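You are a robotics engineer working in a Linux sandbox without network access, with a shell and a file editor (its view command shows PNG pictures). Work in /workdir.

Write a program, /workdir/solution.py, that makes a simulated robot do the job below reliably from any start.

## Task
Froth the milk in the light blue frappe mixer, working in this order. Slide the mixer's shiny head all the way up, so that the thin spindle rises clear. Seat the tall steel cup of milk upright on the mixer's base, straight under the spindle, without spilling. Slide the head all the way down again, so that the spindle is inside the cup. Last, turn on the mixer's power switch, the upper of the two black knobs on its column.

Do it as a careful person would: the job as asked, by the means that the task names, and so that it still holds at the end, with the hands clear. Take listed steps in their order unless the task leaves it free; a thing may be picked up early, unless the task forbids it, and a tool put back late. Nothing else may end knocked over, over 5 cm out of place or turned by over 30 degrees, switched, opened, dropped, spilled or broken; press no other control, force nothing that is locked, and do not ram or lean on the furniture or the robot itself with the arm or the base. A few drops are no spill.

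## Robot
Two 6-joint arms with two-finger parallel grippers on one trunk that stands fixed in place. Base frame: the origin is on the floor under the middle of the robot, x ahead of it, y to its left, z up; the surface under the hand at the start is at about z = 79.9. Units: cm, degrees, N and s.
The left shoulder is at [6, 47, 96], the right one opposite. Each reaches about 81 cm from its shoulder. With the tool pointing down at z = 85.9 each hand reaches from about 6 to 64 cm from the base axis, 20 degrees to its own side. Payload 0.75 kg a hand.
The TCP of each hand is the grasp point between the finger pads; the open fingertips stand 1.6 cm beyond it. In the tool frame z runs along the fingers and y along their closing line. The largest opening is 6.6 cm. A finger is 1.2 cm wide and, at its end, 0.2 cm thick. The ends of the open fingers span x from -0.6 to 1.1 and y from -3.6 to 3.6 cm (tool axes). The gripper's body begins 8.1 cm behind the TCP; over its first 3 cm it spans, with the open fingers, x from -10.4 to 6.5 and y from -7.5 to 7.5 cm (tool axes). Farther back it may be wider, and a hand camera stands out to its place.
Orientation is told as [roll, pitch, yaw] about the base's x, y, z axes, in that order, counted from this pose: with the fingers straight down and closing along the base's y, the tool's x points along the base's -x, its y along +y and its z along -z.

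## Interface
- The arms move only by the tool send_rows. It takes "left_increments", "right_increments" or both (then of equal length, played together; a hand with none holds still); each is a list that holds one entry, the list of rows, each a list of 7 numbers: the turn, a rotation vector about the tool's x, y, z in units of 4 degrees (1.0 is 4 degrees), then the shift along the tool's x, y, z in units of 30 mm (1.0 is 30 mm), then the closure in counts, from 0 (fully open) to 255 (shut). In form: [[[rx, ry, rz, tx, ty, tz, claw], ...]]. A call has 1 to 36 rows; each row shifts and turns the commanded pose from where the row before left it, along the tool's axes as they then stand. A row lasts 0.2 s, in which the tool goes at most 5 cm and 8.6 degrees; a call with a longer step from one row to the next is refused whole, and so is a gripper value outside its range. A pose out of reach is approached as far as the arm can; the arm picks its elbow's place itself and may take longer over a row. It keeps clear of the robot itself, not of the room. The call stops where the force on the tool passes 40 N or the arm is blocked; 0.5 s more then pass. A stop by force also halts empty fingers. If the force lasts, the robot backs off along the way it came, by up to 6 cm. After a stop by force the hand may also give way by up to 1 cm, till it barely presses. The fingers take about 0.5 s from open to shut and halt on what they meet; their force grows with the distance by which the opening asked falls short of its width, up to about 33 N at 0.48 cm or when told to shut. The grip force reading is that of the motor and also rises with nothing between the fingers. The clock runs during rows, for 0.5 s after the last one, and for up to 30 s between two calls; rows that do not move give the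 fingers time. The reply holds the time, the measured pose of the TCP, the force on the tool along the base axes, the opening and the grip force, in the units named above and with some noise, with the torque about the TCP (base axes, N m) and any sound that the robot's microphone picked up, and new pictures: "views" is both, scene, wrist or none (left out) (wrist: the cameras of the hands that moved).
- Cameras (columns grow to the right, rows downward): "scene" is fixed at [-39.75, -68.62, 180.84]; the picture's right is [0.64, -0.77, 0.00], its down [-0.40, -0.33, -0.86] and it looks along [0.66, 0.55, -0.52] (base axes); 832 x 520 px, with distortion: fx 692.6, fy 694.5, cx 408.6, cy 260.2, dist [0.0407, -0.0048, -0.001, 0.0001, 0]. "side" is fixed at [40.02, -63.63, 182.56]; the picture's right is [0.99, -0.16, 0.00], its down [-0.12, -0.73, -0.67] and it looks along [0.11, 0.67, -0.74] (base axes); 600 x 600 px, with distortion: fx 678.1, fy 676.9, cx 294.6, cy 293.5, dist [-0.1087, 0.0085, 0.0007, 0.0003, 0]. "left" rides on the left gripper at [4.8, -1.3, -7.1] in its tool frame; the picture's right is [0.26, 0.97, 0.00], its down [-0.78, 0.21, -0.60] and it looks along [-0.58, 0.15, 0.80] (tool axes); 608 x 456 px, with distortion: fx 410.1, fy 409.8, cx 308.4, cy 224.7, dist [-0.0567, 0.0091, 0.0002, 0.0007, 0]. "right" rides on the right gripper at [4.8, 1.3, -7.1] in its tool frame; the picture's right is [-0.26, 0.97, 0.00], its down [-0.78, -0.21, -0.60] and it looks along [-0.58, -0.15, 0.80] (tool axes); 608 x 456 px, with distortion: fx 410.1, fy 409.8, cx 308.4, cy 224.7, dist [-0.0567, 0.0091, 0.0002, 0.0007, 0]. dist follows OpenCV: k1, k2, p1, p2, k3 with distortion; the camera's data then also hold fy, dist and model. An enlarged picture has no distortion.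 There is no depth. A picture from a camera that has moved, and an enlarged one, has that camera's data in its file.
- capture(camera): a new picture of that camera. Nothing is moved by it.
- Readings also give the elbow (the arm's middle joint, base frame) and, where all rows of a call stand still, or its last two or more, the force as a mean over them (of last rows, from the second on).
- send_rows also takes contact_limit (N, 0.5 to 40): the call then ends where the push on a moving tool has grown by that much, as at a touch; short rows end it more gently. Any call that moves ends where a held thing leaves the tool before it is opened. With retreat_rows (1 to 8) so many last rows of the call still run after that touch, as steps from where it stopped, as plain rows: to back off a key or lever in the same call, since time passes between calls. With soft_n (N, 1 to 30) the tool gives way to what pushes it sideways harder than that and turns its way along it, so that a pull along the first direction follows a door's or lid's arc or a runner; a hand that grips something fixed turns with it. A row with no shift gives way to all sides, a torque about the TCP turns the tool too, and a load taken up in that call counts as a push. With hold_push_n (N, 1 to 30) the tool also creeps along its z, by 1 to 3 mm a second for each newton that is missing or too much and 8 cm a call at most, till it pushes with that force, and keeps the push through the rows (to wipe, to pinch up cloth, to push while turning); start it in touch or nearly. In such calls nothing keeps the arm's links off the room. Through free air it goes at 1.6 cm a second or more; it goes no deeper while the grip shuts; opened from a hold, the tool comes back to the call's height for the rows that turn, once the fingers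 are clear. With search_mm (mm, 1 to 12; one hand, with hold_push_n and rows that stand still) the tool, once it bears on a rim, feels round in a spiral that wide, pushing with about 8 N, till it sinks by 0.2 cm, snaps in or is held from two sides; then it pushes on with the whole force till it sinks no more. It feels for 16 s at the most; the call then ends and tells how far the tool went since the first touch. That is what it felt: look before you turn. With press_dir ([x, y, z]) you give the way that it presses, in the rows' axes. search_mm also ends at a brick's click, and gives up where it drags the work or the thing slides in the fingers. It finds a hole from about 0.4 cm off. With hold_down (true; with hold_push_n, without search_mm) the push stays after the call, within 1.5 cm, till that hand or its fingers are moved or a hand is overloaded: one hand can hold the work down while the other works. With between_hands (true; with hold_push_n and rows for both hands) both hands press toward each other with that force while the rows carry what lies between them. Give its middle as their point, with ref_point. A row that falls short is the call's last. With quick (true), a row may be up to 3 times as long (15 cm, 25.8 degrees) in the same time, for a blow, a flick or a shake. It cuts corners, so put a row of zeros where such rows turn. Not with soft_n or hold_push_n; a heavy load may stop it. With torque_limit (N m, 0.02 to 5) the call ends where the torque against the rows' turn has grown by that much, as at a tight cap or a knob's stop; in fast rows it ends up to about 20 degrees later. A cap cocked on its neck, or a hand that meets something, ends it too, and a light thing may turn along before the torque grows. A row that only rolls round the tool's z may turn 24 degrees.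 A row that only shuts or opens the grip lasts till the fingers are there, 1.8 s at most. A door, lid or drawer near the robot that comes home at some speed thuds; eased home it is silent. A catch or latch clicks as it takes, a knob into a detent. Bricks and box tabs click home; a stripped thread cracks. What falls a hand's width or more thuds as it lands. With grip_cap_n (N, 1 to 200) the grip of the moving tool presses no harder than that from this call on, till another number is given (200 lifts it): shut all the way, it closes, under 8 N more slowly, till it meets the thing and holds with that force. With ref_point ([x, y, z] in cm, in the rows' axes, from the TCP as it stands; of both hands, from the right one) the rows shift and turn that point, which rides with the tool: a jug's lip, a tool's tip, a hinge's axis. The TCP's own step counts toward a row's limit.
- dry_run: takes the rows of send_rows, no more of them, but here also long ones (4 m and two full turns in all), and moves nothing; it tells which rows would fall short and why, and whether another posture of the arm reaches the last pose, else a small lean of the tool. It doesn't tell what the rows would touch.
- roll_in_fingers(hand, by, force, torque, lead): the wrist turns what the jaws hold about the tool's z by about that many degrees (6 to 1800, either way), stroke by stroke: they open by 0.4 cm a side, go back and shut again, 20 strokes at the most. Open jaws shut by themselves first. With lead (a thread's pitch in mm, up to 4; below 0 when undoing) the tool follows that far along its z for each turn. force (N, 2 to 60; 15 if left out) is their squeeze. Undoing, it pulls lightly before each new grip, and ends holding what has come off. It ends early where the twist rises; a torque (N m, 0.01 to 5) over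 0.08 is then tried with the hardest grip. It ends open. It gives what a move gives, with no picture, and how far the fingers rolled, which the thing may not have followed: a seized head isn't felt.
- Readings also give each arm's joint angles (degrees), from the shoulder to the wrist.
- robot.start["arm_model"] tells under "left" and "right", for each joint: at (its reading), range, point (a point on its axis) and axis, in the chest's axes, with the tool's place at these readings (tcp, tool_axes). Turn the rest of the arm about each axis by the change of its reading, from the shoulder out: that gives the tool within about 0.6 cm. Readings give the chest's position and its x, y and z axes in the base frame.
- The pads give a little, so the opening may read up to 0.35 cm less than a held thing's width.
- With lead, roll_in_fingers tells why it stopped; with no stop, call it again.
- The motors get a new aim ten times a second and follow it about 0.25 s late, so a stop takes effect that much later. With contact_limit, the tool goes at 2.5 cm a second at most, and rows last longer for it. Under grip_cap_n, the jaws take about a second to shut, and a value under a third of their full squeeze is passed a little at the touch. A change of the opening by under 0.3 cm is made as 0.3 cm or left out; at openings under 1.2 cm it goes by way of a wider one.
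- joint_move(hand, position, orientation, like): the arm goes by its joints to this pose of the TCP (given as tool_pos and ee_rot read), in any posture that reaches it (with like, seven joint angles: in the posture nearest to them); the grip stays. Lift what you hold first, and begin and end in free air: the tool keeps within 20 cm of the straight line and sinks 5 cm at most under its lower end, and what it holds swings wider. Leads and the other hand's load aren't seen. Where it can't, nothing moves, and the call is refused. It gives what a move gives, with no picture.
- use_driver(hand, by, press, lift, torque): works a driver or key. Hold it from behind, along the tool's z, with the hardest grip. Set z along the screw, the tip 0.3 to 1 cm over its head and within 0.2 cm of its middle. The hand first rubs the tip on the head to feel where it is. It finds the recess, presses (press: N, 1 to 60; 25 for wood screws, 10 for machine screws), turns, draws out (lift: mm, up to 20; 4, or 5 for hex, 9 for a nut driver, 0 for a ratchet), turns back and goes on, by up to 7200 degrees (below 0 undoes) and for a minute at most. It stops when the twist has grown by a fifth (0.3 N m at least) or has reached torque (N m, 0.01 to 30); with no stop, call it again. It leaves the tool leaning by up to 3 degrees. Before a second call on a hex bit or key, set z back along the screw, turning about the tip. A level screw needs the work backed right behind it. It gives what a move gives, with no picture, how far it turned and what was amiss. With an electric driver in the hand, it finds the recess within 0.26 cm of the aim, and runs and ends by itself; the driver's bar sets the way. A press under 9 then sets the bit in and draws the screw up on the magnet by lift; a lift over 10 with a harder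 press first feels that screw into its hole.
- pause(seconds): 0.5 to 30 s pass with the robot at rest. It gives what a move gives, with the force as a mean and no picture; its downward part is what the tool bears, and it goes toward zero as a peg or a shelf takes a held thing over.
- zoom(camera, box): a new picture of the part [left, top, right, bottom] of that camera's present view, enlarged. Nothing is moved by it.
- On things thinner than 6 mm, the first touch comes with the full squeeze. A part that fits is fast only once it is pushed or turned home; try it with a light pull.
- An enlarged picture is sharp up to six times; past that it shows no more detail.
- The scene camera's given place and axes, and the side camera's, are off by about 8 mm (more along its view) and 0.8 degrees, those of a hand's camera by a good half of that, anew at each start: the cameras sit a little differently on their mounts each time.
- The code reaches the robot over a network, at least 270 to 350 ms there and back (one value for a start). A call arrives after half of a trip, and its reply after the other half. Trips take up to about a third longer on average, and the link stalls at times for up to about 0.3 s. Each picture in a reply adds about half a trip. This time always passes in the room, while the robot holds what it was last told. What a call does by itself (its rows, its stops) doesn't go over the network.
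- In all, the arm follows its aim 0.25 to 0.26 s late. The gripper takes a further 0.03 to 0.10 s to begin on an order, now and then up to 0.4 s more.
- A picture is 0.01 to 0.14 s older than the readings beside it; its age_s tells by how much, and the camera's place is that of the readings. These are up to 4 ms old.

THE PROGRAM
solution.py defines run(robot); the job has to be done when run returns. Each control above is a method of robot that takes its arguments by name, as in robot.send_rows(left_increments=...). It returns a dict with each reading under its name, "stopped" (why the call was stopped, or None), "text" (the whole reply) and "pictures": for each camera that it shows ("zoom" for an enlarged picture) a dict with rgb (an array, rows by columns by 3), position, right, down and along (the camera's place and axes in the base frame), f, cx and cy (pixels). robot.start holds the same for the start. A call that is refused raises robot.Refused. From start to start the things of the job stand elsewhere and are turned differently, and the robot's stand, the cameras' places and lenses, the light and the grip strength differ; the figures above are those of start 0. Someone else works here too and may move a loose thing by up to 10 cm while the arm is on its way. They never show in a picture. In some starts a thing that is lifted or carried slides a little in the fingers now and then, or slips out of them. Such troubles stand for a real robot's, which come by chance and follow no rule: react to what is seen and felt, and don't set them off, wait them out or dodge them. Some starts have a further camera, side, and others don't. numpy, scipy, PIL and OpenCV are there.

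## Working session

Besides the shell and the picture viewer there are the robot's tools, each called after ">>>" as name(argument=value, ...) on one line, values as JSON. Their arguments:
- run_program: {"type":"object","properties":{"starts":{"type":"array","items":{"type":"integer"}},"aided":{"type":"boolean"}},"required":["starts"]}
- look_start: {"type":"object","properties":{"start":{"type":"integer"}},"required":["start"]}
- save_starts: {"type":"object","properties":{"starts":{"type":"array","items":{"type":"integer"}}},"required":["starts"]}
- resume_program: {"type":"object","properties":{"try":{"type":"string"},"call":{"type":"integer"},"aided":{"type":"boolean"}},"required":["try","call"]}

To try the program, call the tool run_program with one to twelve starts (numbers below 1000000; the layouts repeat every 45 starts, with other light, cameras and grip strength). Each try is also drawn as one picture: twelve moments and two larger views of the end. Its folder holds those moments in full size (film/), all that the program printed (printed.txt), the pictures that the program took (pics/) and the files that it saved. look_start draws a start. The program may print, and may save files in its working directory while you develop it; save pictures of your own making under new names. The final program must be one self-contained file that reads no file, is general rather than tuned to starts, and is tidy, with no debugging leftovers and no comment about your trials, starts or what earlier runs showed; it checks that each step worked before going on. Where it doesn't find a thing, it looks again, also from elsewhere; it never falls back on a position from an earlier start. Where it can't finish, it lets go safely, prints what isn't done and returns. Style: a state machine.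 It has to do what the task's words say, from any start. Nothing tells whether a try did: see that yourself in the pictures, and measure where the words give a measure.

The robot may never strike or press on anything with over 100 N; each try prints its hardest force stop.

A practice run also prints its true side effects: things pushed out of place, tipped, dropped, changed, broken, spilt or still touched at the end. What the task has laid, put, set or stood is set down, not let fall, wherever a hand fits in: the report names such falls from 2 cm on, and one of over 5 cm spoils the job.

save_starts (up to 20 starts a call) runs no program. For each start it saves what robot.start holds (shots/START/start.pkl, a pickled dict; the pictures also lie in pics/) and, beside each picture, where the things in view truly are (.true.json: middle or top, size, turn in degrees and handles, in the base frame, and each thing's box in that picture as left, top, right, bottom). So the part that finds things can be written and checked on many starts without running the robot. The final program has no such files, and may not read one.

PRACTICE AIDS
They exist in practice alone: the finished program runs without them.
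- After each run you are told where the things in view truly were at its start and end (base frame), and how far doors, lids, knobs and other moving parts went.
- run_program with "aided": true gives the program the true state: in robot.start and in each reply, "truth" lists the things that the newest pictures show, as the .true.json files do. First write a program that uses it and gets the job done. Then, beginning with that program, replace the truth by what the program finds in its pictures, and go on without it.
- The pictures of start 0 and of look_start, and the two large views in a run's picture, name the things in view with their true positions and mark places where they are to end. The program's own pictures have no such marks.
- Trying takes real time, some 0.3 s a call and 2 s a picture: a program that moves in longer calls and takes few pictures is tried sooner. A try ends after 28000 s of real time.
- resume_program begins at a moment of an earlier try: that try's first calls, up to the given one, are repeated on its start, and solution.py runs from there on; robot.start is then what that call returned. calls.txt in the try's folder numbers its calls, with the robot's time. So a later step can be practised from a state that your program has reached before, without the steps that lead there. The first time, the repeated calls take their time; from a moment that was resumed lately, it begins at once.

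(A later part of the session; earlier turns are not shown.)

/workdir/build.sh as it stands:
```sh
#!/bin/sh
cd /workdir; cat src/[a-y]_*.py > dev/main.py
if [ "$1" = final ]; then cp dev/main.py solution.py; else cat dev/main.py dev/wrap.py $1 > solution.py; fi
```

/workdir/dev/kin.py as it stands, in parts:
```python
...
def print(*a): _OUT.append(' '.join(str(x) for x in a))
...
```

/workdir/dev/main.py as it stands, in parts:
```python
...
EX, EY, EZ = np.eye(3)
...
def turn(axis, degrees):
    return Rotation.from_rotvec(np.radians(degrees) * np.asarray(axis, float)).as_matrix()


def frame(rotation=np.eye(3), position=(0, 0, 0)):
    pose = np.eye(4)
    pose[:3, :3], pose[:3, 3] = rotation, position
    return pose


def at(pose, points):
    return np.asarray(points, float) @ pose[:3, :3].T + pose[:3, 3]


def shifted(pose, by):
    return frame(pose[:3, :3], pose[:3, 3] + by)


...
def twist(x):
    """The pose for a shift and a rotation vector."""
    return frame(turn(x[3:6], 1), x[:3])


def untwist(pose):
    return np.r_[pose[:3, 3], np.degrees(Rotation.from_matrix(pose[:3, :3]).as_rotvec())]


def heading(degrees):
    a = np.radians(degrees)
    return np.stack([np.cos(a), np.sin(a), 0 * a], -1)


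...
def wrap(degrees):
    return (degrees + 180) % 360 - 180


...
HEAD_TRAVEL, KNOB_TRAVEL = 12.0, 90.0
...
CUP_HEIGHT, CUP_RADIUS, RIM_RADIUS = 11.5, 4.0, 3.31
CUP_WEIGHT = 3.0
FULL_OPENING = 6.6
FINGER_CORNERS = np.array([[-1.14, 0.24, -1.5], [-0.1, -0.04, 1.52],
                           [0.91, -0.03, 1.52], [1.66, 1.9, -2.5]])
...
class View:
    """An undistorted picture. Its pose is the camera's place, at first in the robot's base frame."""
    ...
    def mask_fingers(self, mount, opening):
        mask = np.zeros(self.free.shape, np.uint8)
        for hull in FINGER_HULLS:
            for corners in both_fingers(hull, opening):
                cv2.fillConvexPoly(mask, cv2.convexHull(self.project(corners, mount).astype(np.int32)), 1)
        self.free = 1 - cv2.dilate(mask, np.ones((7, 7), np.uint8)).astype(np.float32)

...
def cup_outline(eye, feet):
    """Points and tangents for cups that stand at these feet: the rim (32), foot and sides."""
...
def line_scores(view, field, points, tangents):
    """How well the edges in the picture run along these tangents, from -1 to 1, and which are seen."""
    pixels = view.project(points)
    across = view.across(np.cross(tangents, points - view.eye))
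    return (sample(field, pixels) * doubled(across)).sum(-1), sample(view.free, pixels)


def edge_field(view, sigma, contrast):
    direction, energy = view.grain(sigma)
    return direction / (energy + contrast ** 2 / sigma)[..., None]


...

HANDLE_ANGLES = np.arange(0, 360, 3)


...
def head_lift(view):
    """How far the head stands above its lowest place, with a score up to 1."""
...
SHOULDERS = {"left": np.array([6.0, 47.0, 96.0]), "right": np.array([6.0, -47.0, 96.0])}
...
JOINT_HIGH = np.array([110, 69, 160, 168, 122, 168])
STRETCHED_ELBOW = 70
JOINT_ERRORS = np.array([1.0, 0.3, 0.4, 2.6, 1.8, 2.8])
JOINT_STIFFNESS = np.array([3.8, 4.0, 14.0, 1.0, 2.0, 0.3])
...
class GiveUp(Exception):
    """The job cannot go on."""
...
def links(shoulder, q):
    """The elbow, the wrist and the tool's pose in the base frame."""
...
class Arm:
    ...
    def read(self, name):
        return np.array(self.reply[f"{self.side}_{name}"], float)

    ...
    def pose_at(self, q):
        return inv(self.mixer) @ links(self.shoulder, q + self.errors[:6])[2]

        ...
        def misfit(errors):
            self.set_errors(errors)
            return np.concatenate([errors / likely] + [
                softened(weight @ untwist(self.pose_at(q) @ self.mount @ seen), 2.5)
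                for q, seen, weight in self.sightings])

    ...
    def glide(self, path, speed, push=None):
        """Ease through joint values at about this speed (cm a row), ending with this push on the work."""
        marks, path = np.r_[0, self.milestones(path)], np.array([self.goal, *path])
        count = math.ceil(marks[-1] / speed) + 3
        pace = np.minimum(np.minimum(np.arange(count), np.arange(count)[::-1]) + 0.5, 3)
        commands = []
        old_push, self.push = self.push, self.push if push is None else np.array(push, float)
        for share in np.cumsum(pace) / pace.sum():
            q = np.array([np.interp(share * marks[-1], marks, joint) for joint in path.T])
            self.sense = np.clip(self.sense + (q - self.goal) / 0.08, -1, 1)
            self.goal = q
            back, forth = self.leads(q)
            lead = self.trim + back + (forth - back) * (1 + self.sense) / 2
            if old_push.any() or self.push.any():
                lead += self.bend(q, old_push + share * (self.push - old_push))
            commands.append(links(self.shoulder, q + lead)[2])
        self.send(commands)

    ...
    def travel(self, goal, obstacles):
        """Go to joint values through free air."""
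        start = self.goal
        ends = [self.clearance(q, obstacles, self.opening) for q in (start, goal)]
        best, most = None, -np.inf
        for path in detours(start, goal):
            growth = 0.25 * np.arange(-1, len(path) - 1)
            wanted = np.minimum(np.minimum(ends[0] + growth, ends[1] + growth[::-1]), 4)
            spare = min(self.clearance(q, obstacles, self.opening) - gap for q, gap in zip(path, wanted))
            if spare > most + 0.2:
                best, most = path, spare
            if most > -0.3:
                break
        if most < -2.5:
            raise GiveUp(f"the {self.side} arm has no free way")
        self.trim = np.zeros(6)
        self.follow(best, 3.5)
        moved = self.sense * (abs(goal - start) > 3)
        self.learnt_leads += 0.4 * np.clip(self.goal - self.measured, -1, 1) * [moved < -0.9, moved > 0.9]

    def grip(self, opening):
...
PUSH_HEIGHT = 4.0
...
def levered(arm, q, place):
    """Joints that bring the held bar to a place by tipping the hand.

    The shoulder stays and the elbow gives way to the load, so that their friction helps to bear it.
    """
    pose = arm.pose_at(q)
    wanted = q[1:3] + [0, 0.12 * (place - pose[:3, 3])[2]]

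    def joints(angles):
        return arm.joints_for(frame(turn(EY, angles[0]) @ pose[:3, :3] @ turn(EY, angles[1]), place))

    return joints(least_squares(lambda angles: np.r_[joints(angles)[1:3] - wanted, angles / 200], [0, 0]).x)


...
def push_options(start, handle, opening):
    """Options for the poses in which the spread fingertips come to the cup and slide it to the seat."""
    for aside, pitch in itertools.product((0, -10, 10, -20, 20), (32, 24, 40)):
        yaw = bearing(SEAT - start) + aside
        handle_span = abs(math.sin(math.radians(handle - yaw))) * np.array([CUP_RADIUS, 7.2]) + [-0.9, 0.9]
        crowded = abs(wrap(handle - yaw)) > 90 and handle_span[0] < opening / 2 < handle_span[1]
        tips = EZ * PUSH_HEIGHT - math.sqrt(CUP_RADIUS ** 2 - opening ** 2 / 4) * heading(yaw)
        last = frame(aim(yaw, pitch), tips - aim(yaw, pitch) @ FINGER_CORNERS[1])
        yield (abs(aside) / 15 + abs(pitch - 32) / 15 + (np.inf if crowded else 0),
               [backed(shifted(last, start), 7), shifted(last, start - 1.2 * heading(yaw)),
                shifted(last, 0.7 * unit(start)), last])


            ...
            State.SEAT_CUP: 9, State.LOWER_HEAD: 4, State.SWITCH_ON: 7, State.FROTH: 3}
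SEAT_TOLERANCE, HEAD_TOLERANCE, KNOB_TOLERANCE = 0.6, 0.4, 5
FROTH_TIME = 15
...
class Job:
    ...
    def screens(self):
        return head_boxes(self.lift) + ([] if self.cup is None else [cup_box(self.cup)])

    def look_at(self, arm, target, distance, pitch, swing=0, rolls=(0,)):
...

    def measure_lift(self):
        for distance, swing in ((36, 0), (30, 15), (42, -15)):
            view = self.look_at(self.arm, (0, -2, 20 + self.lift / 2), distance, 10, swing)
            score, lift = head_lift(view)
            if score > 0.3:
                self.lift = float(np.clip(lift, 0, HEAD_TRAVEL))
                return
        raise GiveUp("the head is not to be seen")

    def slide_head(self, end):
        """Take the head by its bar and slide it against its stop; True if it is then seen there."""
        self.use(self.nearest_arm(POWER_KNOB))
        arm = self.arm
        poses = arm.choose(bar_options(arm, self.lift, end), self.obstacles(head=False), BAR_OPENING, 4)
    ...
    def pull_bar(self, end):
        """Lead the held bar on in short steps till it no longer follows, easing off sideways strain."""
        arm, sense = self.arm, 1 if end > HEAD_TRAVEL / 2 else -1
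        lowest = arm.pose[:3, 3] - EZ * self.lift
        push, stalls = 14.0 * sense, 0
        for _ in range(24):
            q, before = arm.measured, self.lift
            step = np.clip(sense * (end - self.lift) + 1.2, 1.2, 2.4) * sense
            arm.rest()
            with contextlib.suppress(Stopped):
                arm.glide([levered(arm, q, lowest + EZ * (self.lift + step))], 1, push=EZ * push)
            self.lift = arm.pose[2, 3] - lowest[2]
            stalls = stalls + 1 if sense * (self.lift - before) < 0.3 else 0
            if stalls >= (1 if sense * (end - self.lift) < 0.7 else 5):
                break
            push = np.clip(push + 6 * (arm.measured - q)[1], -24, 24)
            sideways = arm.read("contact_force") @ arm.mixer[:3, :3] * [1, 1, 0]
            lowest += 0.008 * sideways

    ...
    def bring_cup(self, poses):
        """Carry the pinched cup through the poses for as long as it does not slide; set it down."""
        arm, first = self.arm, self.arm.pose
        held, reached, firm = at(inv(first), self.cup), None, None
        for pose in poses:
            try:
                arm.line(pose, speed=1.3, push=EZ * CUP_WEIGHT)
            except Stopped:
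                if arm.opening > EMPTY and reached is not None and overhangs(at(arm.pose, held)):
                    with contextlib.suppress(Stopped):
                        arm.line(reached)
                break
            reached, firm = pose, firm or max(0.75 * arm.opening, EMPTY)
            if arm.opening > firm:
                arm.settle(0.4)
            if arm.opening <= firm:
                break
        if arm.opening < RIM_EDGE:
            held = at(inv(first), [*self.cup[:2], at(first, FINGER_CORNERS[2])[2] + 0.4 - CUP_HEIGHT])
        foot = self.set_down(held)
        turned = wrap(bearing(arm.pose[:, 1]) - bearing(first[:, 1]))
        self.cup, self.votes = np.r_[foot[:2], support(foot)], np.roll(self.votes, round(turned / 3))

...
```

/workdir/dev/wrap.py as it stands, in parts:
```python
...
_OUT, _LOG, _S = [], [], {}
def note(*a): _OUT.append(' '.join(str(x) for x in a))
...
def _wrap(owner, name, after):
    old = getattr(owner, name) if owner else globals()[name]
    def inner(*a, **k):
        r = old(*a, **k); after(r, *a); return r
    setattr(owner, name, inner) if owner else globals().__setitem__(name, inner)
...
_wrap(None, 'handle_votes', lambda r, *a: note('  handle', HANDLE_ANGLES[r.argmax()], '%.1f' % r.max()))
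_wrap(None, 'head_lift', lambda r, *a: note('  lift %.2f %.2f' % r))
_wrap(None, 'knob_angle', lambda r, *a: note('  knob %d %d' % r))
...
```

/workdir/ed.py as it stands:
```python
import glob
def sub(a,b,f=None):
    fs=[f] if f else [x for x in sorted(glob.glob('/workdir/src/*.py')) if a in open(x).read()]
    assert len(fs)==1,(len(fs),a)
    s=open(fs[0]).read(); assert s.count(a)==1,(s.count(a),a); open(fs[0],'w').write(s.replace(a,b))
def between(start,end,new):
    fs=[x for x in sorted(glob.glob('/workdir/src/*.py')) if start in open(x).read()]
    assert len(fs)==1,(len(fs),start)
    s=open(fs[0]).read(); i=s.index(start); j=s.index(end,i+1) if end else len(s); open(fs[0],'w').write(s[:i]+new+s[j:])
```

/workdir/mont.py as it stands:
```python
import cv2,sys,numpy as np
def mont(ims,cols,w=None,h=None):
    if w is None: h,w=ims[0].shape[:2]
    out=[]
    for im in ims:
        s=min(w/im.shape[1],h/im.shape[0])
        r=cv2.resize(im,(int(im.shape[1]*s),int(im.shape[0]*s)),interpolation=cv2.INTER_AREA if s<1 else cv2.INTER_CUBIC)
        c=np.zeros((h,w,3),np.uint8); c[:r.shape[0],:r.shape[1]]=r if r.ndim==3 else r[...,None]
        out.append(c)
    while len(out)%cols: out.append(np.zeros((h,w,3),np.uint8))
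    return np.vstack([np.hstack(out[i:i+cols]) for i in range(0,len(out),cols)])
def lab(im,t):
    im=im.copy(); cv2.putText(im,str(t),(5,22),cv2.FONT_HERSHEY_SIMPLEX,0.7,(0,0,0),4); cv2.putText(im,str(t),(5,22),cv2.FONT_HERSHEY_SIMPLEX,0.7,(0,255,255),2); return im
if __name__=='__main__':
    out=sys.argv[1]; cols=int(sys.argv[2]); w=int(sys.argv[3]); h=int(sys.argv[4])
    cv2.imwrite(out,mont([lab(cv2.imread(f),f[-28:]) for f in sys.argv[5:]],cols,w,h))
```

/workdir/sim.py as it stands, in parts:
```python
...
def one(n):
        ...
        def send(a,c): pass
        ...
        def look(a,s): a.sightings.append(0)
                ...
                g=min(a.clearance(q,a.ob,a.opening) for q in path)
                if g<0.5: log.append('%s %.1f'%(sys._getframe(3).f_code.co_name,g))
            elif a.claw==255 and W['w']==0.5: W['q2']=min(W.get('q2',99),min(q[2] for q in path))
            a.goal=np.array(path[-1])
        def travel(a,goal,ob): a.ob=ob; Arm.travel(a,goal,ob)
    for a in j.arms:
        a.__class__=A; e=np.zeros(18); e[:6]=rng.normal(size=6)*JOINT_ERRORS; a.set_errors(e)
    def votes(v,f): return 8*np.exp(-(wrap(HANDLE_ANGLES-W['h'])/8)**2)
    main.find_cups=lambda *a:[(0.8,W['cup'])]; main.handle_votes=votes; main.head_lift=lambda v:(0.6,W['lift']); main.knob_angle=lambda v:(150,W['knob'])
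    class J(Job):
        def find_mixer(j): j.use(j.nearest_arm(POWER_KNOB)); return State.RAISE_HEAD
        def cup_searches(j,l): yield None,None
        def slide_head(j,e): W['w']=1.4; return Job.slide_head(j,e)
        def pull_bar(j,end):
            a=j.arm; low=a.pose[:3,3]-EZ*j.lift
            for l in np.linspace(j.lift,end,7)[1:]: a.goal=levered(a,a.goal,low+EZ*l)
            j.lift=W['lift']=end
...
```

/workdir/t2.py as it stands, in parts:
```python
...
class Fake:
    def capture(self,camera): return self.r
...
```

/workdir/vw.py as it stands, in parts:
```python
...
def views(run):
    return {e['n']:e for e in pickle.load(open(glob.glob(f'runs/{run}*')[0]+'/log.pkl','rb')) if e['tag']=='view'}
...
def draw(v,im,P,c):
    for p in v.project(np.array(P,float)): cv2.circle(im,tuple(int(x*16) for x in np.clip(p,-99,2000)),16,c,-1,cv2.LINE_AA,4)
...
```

```bash
cd /workdir && python3 -c "
import pickle; m=pickle.load(open('shots/0/start.pkl','rb'))['arm_model']['right']; print(m['range'] if 'range' in m else m)" | cut -c1-400; grep -E " (165.7|167.3|178.2) s" runs/028_start390/calls.txt; cat > dev/x21.py <<'EOF'
def body(job):
    r = job.robot.capture(camera='right'); pickle.dump({**job.robot.start, **r}, open('held.pkl', 'wb'))
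EOF
./build.sh dev/x21.py; cat vw.py | head -30; grep -n "^lift" -B1 runs/028_start528/out.txt | cut -c1-60
```

```text
[[-175.0, 175.0], [-104.0, 70.0], [0.0, 0.0], [2.0, 178.0], [-175.0, 175.0], [-105.0, 126.0], [-175.0, 175.0]]
78 165.7 s send_rows
79 167.3 s send_rows
84 178.2 s send_rows
import sys,pickle; sys.path.insert(0,'dev')
from main import *
from mont import mont,lab
np.set_printoptions(suppress=True,linewidth=200,precision=2)
import glob
def views(run):
    return {e['n']:e for e in pickle.load(open(glob.glob(f'runs/{run}*')[0]+'/log.pkl','rb')) if e['tag']=='view'}
def mk(e):
    v=View(e['pic']); v.mask_fingers(e['mount'],e['w']); v.pose=e['pose']; return v
def draw(v,im,P,c):
    for p in v.project(np.array(P,float)): cv2.circle(im,tuple(int(x*16) for x in np.clip(p,-99,2000)),16,c,-1,cv2.LINE_AA,4)
if __name__=='__main__':
    V=views(sys.argv[1]); ims=[]
    for n in map(int,sys.argv[2:]):
        v=mk(V[n]); im=np.ascontiguousarray(v.rgb[...,::-1].astype(np.uint8))
        draw(v,im,mixer_outline(v.eye,V[n]['screens'])[0],(0,0,255))
        c=v.on_level(v.centre,9)
        s,f=find_cups(v,grown([c[:2]]*2,12))[0]; print(n,s,f)
        draw(v,im,cup_outline(v.eye,f[None])[0][0],(0,255,0)); draw(v,im,1.2*heading(np.arange(0,360,30))+13*EZ,(255,0,0))
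        ims.append(im)
    cv2.imwrite('v/a.jpg',mont(ims,2,608,456))
32-look 5 l 5 dq [-0.1 0. -0. 0.5 1.2 -1.6] off [-0.01 -0.01
33:lift 0.25 11.95
--
35-look 6 l 6 dq [-0.1 0. -0.1 0.4 1.2 -1.5] off [0.08 0.06 
36:lift 0.45 12.00
--
106-look 11 l 10 dq [-0.1 0.1 -0.3 0.4 1.3 -1.7] off [0.05 0
107:lift 0.31 -0.15
```

>>> resume_program(try="028_start390", call=79, aided=true)

```text
start 390: the program ran to its end; ended at 168 s after 1 calls; force stops 0; side effects: mixer cup is still touched; picture: runs/029_start390/film.png
truly, at the start (base frame, cm): mixer head middle [65.0, -15.9, 106.6], slid to 12.0 (shut 0.0, open 12.0); tall mixer cup middle [51.1, 11.3, 85.5], turned 36.0 degrees; mixer cup stand top [64.0, -15.9, 82.8], turned -89.0 degrees; power switch of the frappe mixer middle [73.1, -25.2, 105.2], turned to 0.0 degrees (shut 0.0, open 90.0); juicer cover middle [51.3, 39.5, 117.2], turned to 0.0 degrees (shut 0.0, open 95.0); still water key middle [54.3, -49.2, 114.2], slid to -0.0 (shut 0.0, open 0.4); sparkling water key middle [54.5, -59.2, 114.2], slid to -0.0 (shut 0.0, open 0.4); juicer start key middle [51.3, 36.8, 131.8], slid to -0.0 (shut 0.0, open 0.4); left squeezing drum middle [61.1, 47.0, 118.8], turned to -0.0 degrees (shut 0.0, open 360.0); power switch of the orange juicer middle [50.8, 25.8, 131.8], turned to 90.0 degrees (shut 0.0, open 90.0); right squeezing drum middle [61.4, 33.0, 118.8], turned to -0.0 degrees (shut 0.0, open 360.0); white-lidded ginseng canister middle [32.1, 69.4, 87.9], turned -89.0 degrees; peel drawer middle [57.4, 49.9, 88.2], slid to 0.0 (shut 0.0, open 11.0); mixer rinse key middle [51.3, 81.3, 103.0], slid to -0.0 (shut 0.0, open 0.4)
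truly, at the end (base frame, cm): mixer head middle [65.0, -15.9, 118.6], slid to 0.0 (shut 0.0, open 12.0); tall mixer cup middle [37.6, -2.7, 85.8], turned 0.0 degrees; mixer cup stand top [64.0, -15.9, 82.8], turned -89.0 degrees; power switch of the frappe mixer middle [73.1, -25.2, 105.2], turned to 0.0 degrees (shut 0.0, open 90.0); juicer cover middle [51.3, 39.5, 117.2], turned to 0.0 degrees (shut 0.0, open 95.0); mixer spindle middle [64.0, -15.9, 102.7], turned to 0.0 degrees (shut 0.0, open 360.0); juicer start key middle [51.3, 36.8, 131.8], slid to -0.0 (shut 0.0, open 0.4); left squeezing drum middle [61.1, 47.0, 118.8], turned to -0.0 degrees (shut 0.0, open 360.0); power switch of the orange juicer middle [50.8, 25.8, 131.8], turned to 90.0 degrees (shut 0.0, open 90.0); right squeezing drum middle [61.4, 33.0, 118.8], turned to -0.0 degrees (shut 0.0, open 360.0); white-lidded ginseng canister middle [32.1, 69.4, 87.9], turned -89.0 degrees; mixer speed knob middle [73.1, -24.7, 98.2], turned to 0.0 degrees (shut 0.0, open 90.0); top tool drawer middle [42.9, 15.6, 60.5], slid to 0.0 (shut 0.0, open 52.0); peel drawer middle [57.4, 49.9, 88.2], slid to 0.0 (shut 0.0, open 11.0); mixer rinse key middle [51.3, 81.3, 103.0], slid to -0.0 (shut 0.0, open 0.4)
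truly, parts that move: mixer head slides from 0 (shut) to 120 (open) mm: 120 at the start, -0 to 120 on the way, 0 at the end; power switch of the frappe mixer turns from 0 (shut) to 90 (open) degrees: 0 at the start, 0 to 0 on the way, 0 at the end; juicer cover turns from 0 (shut) to 95 (open) degrees: 0 at the start, 0 to 0 on the way, 0 at the end; still water key slides from 0 (shut) to 4 (open) mm: -0 at the start, -0 to -0 on the way, -0 at the end; sparkling water key slides from 0 (shut) to 4 (open) mm: -0 at the start, -0 to -0 on the way, -0 at the end; juicer start key slides from 0 (shut) to 4 (open) mm: -0 at the start, -0 to -0 on the way, -0 at the end; left squeezing drum turns from 0 (shut) to 360 (open) degrees: -0 at the start, -0 to -0 on the way, -0 at the end; power switch of the orange juicer turns from 0 (shut) to 90 (open) degrees: 90 at the start, 90 to 90 on the way, 90 at the end
[0, 0, 0, 0, 0, 0, 0, 0, 0] stops 0
```

>>> resume_program(try="028_start390", call=78, aided=true)

```text
start 390: the program ran to its end; ended at 166 s after 1 calls; force stops 0; side effects: mixer cup is still touched; picture: runs/030_start390/film.png
truly, at the start (base frame, cm): mixer head middle [65.0, -15.9, 106.6], slid to 12.0 (shut 0.0, open 12.0); tall mixer cup middle [51.1, 11.3, 85.5], turned 36.0 degrees; mixer cup stand top [64.0, -15.9, 82.8], turned -89.0 degrees; power switch of the frappe mixer middle [73.1, -25.2, 105.2], turned to 0.0 degrees (shut 0.0, open 90.0); juicer cover middle [51.3, 39.5, 117.2], turned to 0.0 degrees (shut 0.0, open 95.0); still water key middle [54.3, -49.2, 114.2], slid to -0.0 (shut 0.0, open 0.4); sparkling water key middle [54.5, -59.2, 114.2], slid to -0.0 (shut 0.0, open 0.4); juicer start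 key middle [51.3, 36.8, 131.8], slid to -0.0 (shut 0.0, open 0.4); left squeezing drum middle [61.1, 47.0, 118.8], turned to -0.0 degrees (shut 0.0, open 360.0); power switch of the orange juicer middle [50.8, 25.8, 131.8], turned to 90.0 degrees (shut 0.0, open 90.0); right squeezing drum middle [61.4, 33.0, 118.8], turned to -0.0 degrees (shut 0.0, open 360.0); white-lidded ginseng canister middle [32.1, 69.4, 87.9], turned -89.0 degrees; peel drawer middle [57.4, 49.9, 88.2], slid to 0.0 (shut 0.0, open 11.0); mixer rinse key middle [51.3, 81.3, 103.0], slid to -0.0 (shut 0.0, open 0.4)
truly, at the end (base frame, cm): mixer head middle [65.0, -15.9, 118.6], slid to 0.0 (shut 0.0, open 12.0); tall mixer cup middle [37.4, -4.2, 85.6], turned 11.0 degrees; mixer cup stand top [64.0, -15.9, 82.8], turned -89.0 degrees; power switch of the frappe mixer middle [73.1, -25.2, 105.2], turned to 0.0 degrees (shut 0.0, open 90.0); juicer cover middle [51.3, 39.5, 117.2], turned to 0.0 degrees (shut 0.0, open 95.0); mixer spindle middle [64.0, -15.9, 102.7], turned to 0.0 degrees (shut 0.0, open 360.0); juicer start key middle [51.3, 36.8, 131.8], slid to -0.0 (shut 0.0, open 0.4); left squeezing drum middle [61.1, 47.0, 118.8], turned to -0.0 degrees (shut 0.0, open 360.0); power switch of the orange juicer middle [50.8, 25.8, 131.8], turned to 90.0 degrees (shut 0.0, open 90.0); right squeezing drum middle [61.4, 33.0, 118.8], turned to -0.0 degrees (shut 0.0, open 360.0); white-lidded ginseng canister middle [32.1, 69.4, 87.9], turned -89.0 degrees; top tool drawer middle [42.9, 15.6, 60.5], slid to 0.0 (shut 0.0, open 52.0); mixer speed knob middle [73.1, -24.7, 98.2], turned to 0.0 degrees (shut 0.0, open 90.0); peel drawer middle [57.4, 49.9, 88.2], slid to 0.0 (shut 0.0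, open 11.0); mixer rinse key middle [51.3, 81.3, 103.0], slid to -0.0 (shut 0.0, open 0.4)
truly, parts that move: mixer head slides from 0 (shut) to 120 (open) mm: 120 at the start, -0 to 120 on the way, 0 at the end; power switch of the frappe mixer turns from 0 (shut) to 90 (open) degrees: 0 at the start, 0 to 0 on the way, 0 at the end; juicer cover turns from 0 (shut) to 95 (open) degrees: 0 at the start, 0 to 0 on the way, 0 at the end; still water key slides from 0 (shut) to 4 (open) mm: -0 at the start, -0 to -0 on the way, -0 at the end; sparkling water key slides from 0 (shut) to 4 (open) mm: -0 at the start, -0 to -0 on the way, -0 at the end; juicer start key slides from 0 (shut) to 4 (open) mm: -0 at the start, -0 to -0 on the way, -0 at the end; left squeezing drum turns from 0 (shut) to 360 (open) degrees: -0 at the start, -0 to -0 on the way, -0 at the end; power switch of the orange juicer turns from 0 (shut) to 90 (open) degrees: 90 at the start, 90 to 90 on the way, 90 at the end
[0, 0, 0, 0, 0, 0, 0, 0, 0] stops 0
```

```bash
cd /workdir && ls runs | tail -3; cat > t1.py <<'EOF'
from vw import *
ims=[np.ascontiguousarray(pickle.load(open(f,'rb'))['pictures']['right']['rgb'][...,::-1]) for f in sorted(glob.glob('runs/0[23]*/held.pkl'))[::-1]]
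V=views('028_start528'); ims+=[np.ascontiguousarray(V[n]['pic']['rgb'][...,::-1]) for n in (5,11)]
cv2.imwrite('v/a.jpg',mont(ims,2,608,456))
EOF
python3 t1.py
```

```text
028_start68
029_start390
030_start390
```

View /workdir/v/a.jpg

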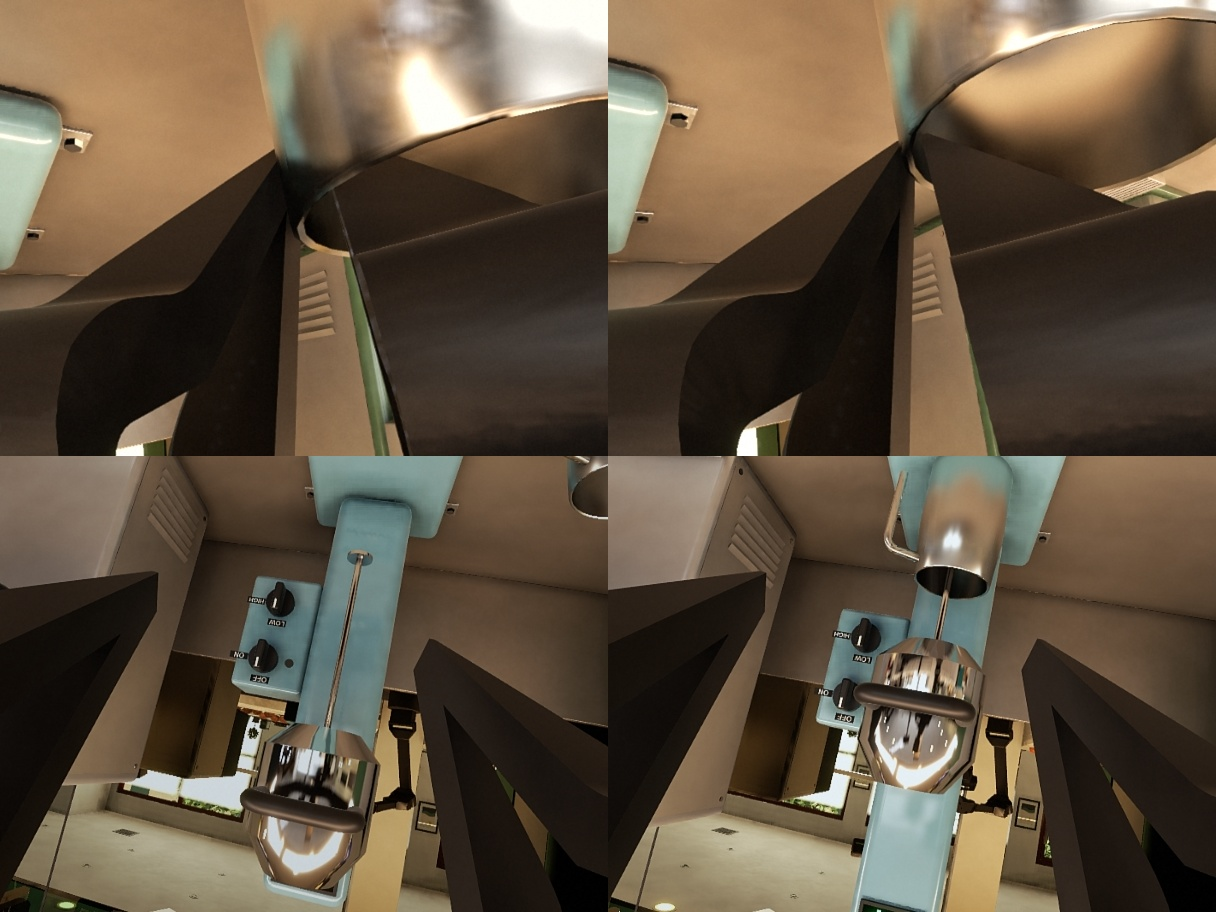

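```bash
cd /workdir && python3 - <<'EOF'
from ed import *
sub('''HANDLE_ANGLES = np.arange(0, 360, 3)
''','''def held_cup(view, pinch, foot):
    """The pose of the cup, pinched upright with its foot here, as it has slid and swung since; with a score."""
    points, tangents = (a[0, np.r_[:32, 41:49]] for a in cup_outline(view.eye, foot[None]))
    dice, best = np.random.default_rng(0), np.array([[0, 0, -0.5, 0, 0, 0]])
    for sigma, width in ((6, 1), (6, 0.4), (4, 0.2), (2.5, 0.1)):
        tries = dice.choice(best, 5000) + dice.normal(size=(5000, 6)) * HELD_ERRORS * width
        turns = turn(tries[:, 3:], 1).transpose(0, 2, 1)
        scores, seen = line_scores(view, edge_field(view, sigma, 0.03),
                                   (points - pinch) @ turns + pinch + tries[:, None, :3], tangents @ turns)
        scores = (scores * seen).sum(1) / (seen.sum(1) + 4) - 0.005 * ((tries / HELD_ERRORS) ** 2).sum(1)
        best = tries[np.argsort(-scores)[:40]]
    return scores.max(), shifted(twist(best[0]), pinch) @ frame(position=foot - pinch)


HANDLE_ANGLES = np.arange(0, 360, 3)
''')
sub("CUP_WEIGHT = 3.0\n","CUP_WEIGHT = 3.0\nHELD_ERRORS = np.array([0.2, 0.2, 0.9, 6.0, 6.0, 9.0])\n")
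EOF
./build.sh; cat > t2.py <<'EOF'
from vw import *
import time
L=pickle.load(open('runs/028_start390/log.pkl','rb'))
i=[k for k,e in enumerate(L) if 'r' in e and e['r']['t']==165.7][0]
e=[x for x in L[:i] if x['tag']=='view'][-1]; S=SHOULDERS['right']
import re
dq=np.array(re.search(r'look %d r \d+ dq \[([^\]]*)'%e['n'],open('runs/028_start390/out.txt').read()).group(1).split(),float)
W=e['pose']@inv(e['mount'])@inv(links(S,e['q']+dq)[2]); ims=[]
first=W@links(S,L[i]['q']+dq)[2]; held=at(inv(first),[-24.7,12.6,-3])
for k,f in enumerate(['030','029']):
    r=pickle.load(open(f'runs/{f}_start390/held.pkl','rb')); hand=W@links(S,L[i+k]['q']+dq)[2]
    v=View(r['pictures']['right']); v.mask_fingers(e['mount'],r['right_grip_width']); v.pose=hand@e['mount']
    t=time.time(); s,P=held_cup(v,at(hand,FINGER_CORNERS[2]),at(hand,held)); print(s,P[:3,3],np.degrees(np.arccos(P[2,2])),time.time()-t)
    im=np.ascontiguousarray((v.rgb[...,::-1]+40*(1-v.free[...,None])).clip(0,255).astype(np.uint8))
    draw(v,im,at(P,cup_outline(at(inv(P),v.eye),np.zeros((1,3)))[0][0]),(0,255,0)); draw(v,im,cup_outline(v.eye,at(hand,held)[None])[0][0],(0,0,255)); ims.append(im)
cv2.imwrite('v/a.jpg',mont(ims,2,608,456))
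EOF
python3 t2.py
```

```text
0.6118579083810195 [-26.29   9.37  -3.85] 24.824615348870235 0.23155784606933594
0.6888214838439322 [-25.15  13.72  -2.55] 3.8712085027855334 0.21675348281860352
```

View /workdir/v/a.jpg

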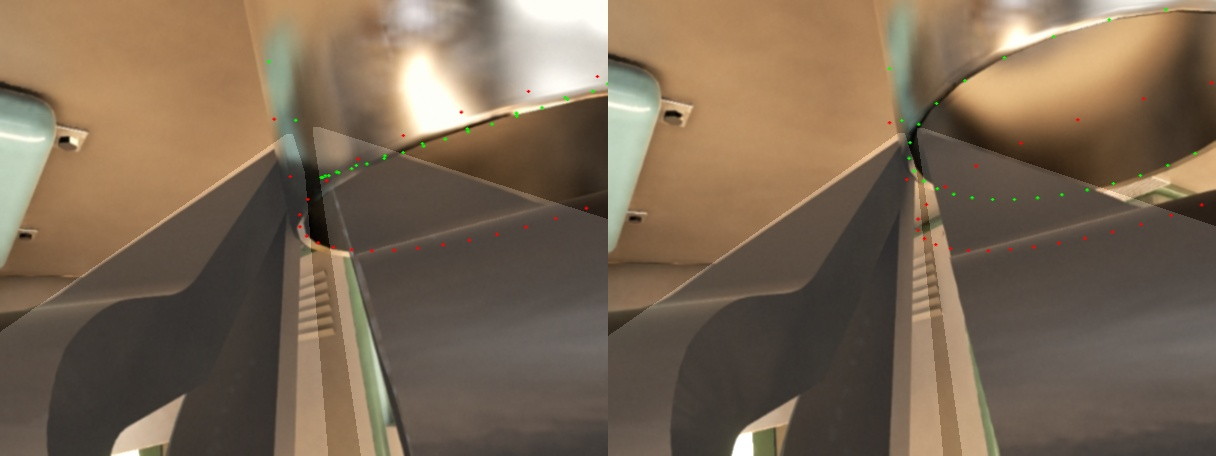

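```bash
cd /workdir && cat > t3.py <<'EOF'
from vw import *
for d in sorted(glob.glob('runs/02[578]*')):
    M=[untwist(inv(links(SHOULDERS[e['side']],e['goal'])[2])@links(SHOULDERS[e['side']],e['q'])[2]) for e in pickle.load(open(d+'/log.pkl','rb')) if e['tag'].startswith('travel')]
    M=np.array(M); print(d[14:],'%.1f/%.1f'%(norm(M[:,:3],axis=1).max(),norm(M[:,3:],axis=1).max()),end='  ')
EOF
python3 t3.py; python3 - <<'EOF'
from ed import *
sub('''        moved = self.sense * (abs(goal - start) > 3)
        self.learnt_leads += 0.4 * np.clip(self.goal - self.measured, -1, 1) * [moved < -0.9, moved > 0.9]
''','''        self.learn_lag(self.sense * (abs(goal - start) > 3))

    def learn_lag(self, moved):
        """Put a small lag in free air down to friction, and a large one to a command that was cut short."""
        miss = inv(self.pose_at(self.goal)) @ self.pose
        if norm(untwist(miss) / np.repeat([1.5, 2.2], 3)) > 1:
            self.command = self.command @ miss
        else:
            self.learnt_leads += 0.4 * np.clip(self.goal - self.measured, -1, 1) * [moved < -0.9, moved > 0.9]
''')
sub("commands.append(links(self.shoulder, q + lead)[2])","commands.append(links(self.shoulder, np.clip(q + lead, *JOINT_STOPS))[2])")
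sub("STRETCHED_ELBOW = 70\n","JOINT_STOPS = np.array([[-174, -103, 14, -173, -104, -173], [174, 69.5, 177, 173, 125, 173]])\nSTRETCHED_ELBOW = 70\n")
sub('''    return joints(least_squares(lambda angles: np.r_[joints(angles)[1:3] - wanted, angles / 200], [0, 0]).x)
''','''    def misfit(angles):
        new = joints(angles)
        return np.r_[new[1:3] - wanted, np.maximum(abs(q + wrap(new - q)) - 145, 0) / 3, angles / 200]

    return joints(least_squares(misfit, [0, 0]).x)
''')
sub('''        for _ in range(24):
            q, before = arm.measured, self.lift
            step = np.clip(sense * (end - self.lift) + 1.2, 1.2, 2.4) * sense
''','''        for count in range(24):
            q, before = arm.measured, self.lift
            step = (np.clip(sense * (end - self.lift) + 1.2, 1.2, 2.4) + 0.5 * stalls) * sense
''')
sub('''            if stalls >= (1 if sense * (end - self.lift) < 0.7 else 5):
''','''            if stalls >= (1 if count > 1 and sense * (end - self.lift) < 0.7 else 5):
''')
between('''    def measure_lift(self):''','''    def slide_head''','''    def measure_lift(self):
        score, lift = 0.2, None
        for distance, swing in ((36, 0), (30, -20), (42, 20)):
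            seen = head_lift(self.look_at(self.arm, (0, -2, 20 + self.lift / 2), distance, 10, swing))
            if seen[0] > score:
                score, lift = seen
            if score > 0.4:
                break
        if lift is None:
            raise GiveUp("the head is not to be seen")
        self.lift = float(np.clip(lift, 0, HEAD_TRAVEL))

''')
sub("KNOB_TOLERANCE = 0.6, 0.4, 5","KNOB_TOLERANCE = 0.6, 0.3, 5")
sub("tips = EZ * PUSH_HEIGHT - math.sqrt(CUP_RADIUS ** 2 - opening ** 2 / 4) * heading(yaw)","tips = EZ * PUSH_HEIGHT - (math.sqrt(CUP_RADIUS ** 2 - opening ** 2 / 4) + 0.2) * heading(yaw)")
sub('''            if arm.opening <= firm:
                break
''','''            held_cup(arm.look(self.screens()), at(arm.pose, FINGER_CORNERS[2]), at(arm.pose, held))
            if arm.opening <= firm:
                break
''')
s=open('dev/wrap.py').read()
s=s.replace("_wrap(None, 'head_lift'","_wrap(None, 'held_cup', lambda r, v, p, f: (note('  held %.2f' % r[0], r[1][:3, 3].round(1), 't%d' % np.degrees(np.arccos(r[1][2, 2]))), _LOG.append(dict(tag='held', pinch=p, foot=f))))\n_wrap(None, 'head_lift'")
open('dev/wrap.py','w').write(s)
EOF
./build.sh; python3 sim.py 0 45 | grep -v look_at
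```

```text
1 1.3/1.5  10 1.4/3.2  12 1.2/1.6  3 0.9/1.8  41 0.6/1.3  9 0.8/1.3  14 0.6/1.1  15 0.6/1.2  16 0.7/1.3  19 0.6/1.2  20 0.6/1.0  21 0.7/1.5  22 0.6/1.2  3 0.7/1.1  114 0.7/1.1  160 0.7/1.3  206 0.8/1.1  22 0.7/1.1  252 0.7/1.4  298 0.6/1.1  344 0.7/1.1  390 0.5/1.2  436 2.1/4.4  482 0.6/1.0  528 1.2/2.9  68 0.8/1.1  multiprocessing.pool.RemoteTraceback: 
"""
Traceback (most recent call last):
  File "/workdir/sim.py", line 43, in one
    with contextlib.redirect_stdout(out): j.run()
                                          ~~~~~^^
  File "/workdir/dev/main.py", line 1084, in run
    state = getattr(self, state.name.lower())()
  File "/workdir/sim.py", line 38, in carry_cup
    def carry_cup(j): W['w']=0.5; return Job.carry_cup(j)
                                         ~~~~~~~~~~~~~^^^
  File "/workdir/dev/main.py", line 1329, in carry_cup
    self.bring_cup([shifted(pose, EZ * too_high) for pose in poses[3:-3]])
    ~~~~~~~~~~~~~~^^^^^^^^^^^^^^^^^^^^^^^^^^^^^^^^^^^^^^^^^^^^^^^^^^^^^^^^
  File "/workdir/sim.py", line 39, in bring_cup
    def bring_cup(j,p): Job.bring_cup(j,p); W['cup'],W['h']=j.cup,j.handle; W['way']=W.get('way','')+j.arm.side[0]+'%d'%round(np.degrees(np.arcsin(-p[0][2,2])))
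                        ~~~~~~~~~~~~~^^^^^
  File "/workdir/dev/main.py", line 1357, in bring_cup
    held_cup(arm.look(self.screens()), at(arm.pose, FINGER_CORNERS[2]), at(arm.pose, held))
    ~~~~~~~~^^^^^^^^^^^^^^^^^^^^^^^^^^^^^^^^^^^^^^^^^^^^^^^^^^^^^^^^^^^^^^^^^^^^^^^^^^^^^^^
  File "/workdir/dev/main.py", line 464, in held_cup
    points, tangents = (a[0, np.r_[:32, 41:49]] for a in cup_outline(view.eye, foot[None]))
                                                                     ^^^^^^^^
AttributeError: 'NoneType' object has no attribute 'eye'
"""

The above exception was the direct cause of the following exception:

Traceback (most recent call last):
  File "/workdir/sim.py", line 47, in <module>
    R=mp.Pool(int(os.cpu_count())).map(one,range(int(sys.argv[1]),int(sys.argv[2])),1)
AttributeError: 'NoneType' object has no attribute 'eye'
```

```bash
cd /workdir && cat > t3.py <<'EOF'
from vw import *
for d in ['runs/025_start10','runs/028_start528']:
    L=[e for e in pickle.load(open(d+'/log.pkl','rb')) if 'r' in e]
    M=[untwist(inv(links(SHOULDERS[e['side']],e['goal'])[2])@links(SHOULDERS[e['side']],e['q'])[2]) for e in L]
    for i,(e,m) in enumerate(zip(L,M)):
        if e['tag'].startswith('travel') and norm(m[3:])>2:
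            for k in range(i-1,min(i+2,len(L))): print(d,L[k]['r']['t'],L[k]['tag'],L[k]['q'].round(),(L[k]['goal']-L[k]['q']).round(1))
EOF
python3 t3.py | head -12; python3 - <<'EOF'
from ed import *
sub('''        miss = inv(self.pose_at(self.goal)) @ self.pose
        if norm(untwist(miss) / np.repeat([1.5, 2.2], 3)) > 1:
            self.command = self.command @ miss
        else:
            self.learnt_leads += 0.4 * np.clip(self.goal - self.measured, -1, 1) * [moved < -0.9, moved > 0.9]
''','''        for rows in (0, 4):
            self.send([self.command] * rows)
            miss = inv(self.pose_at(self.goal)) @ self.pose
            if norm(untwist(miss) / np.repeat([1.8, 2.6], 3)) < 1:
                self.learnt_leads += 0.4 * np.clip(self.goal - self.measured, -1, 1) * [moved < -0.9, moved > 0.9]
                return
        self.command = self.command @ miss
''')
EOF
sed -i "s/    main.find_cups=lambda/    main.held_cup=lambda v,p,f:(0.7,frame(position=f)); main.find_cups=lambda/" sim.py; ./build.sh; python3 sim.py 0 45 | grep -v look_at
```

```text
runs/025_start10 255.7 grip<look_at [ 38.  21.  85. -63.  49. -52.] [-0.2 -0.4  0.9 -0.5 -0.9  0.5]
runs/025_start10 261.1 travel<slide_head [  45.   16.   97. -123.   59.   37.] [-0.1 -0.9  0.8 -1.6 -1.4  2.3]
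runs/025_start10 262.7 grip<slide_head [  45.   16.   97. -123.   59.   37.] [-0.1 -0.9  0.8 -1.7 -1.3  2.2]
runs/025_start10 304.9 grip<switch_on [ 14.  15.  78.  10.  47. -13.] [ 0.6  0.8 -1.9 -0.2  1.5 -1.3]
runs/025_start10 312.8 travel<switch_on [  6.  38.  85. 150.  48.  25.] [ 0.3  0.6 -2.  -3.7  0.7  2.7]
runs/025_start10 315.3 line<switch_on [  9.  46.  67. 145.  39.  31.] [ 0.1  0.7 -2.  -2.   0.6  2.8]
runs/028_start528 160.2 grip<look_at [-28.   4. 109.  68.  50.  43.] [ 0.4 -0.5  0.5  1.3 -1.5 -0.8]
runs/028_start528 165.1 travel<slide_head [-37.  -1. 118. 121.  63. -37.] [ 0.5 -1.   0.8  2.5 -0.2 -3.1]
runs/028_start528 166.8 grip<slide_head [-37.  -1. 117. 122.  63. -37.] [ 0.7 -1.2  0.9  2.3 -0.4 -3. ]
runs/028_start528 199.5 line<slide_head [-21.  -5.  96.  24.  44.  53.] [ 0.  -0.5  1.1 -2.6 -0.6  2.7]
runs/028_start528 203.2 travel<look_at [-26. -27. 120.  15.  44. -21.] [ 1.5 -0.5  1.7 -3.  -1.7  5. ]
runs/028_start528 204.8 grip<look_at [-26. -27. 120.  15.  44. -21.] [ 1.6 -0.4  1.6 -3.2 -1.6  5.4]
5 cup [ 8. 19.] h324 l42r54 q2 43 2s [] 
41 cup [-7. 20.] h351 l46r50 q2 45 2s [] 
45 of 45
```

```bash
cd /workdir && python3 - <<'EOF'
from ed import *
sub("np.repeat([1.8, 2.6], 3)","np.repeat([1.6, 2.4], 3)")
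EOF
./build.sh; python3 -c "print([(n,n%45) for n in (436,574,620,666,712,758,804,850,897,943)])"
```

```text
[(436, 31), (574, 34), (620, 35), (666, 36), (712, 37), (758, 38), (804, 39), (850, 40), (897, 42), (943, 43)]
```

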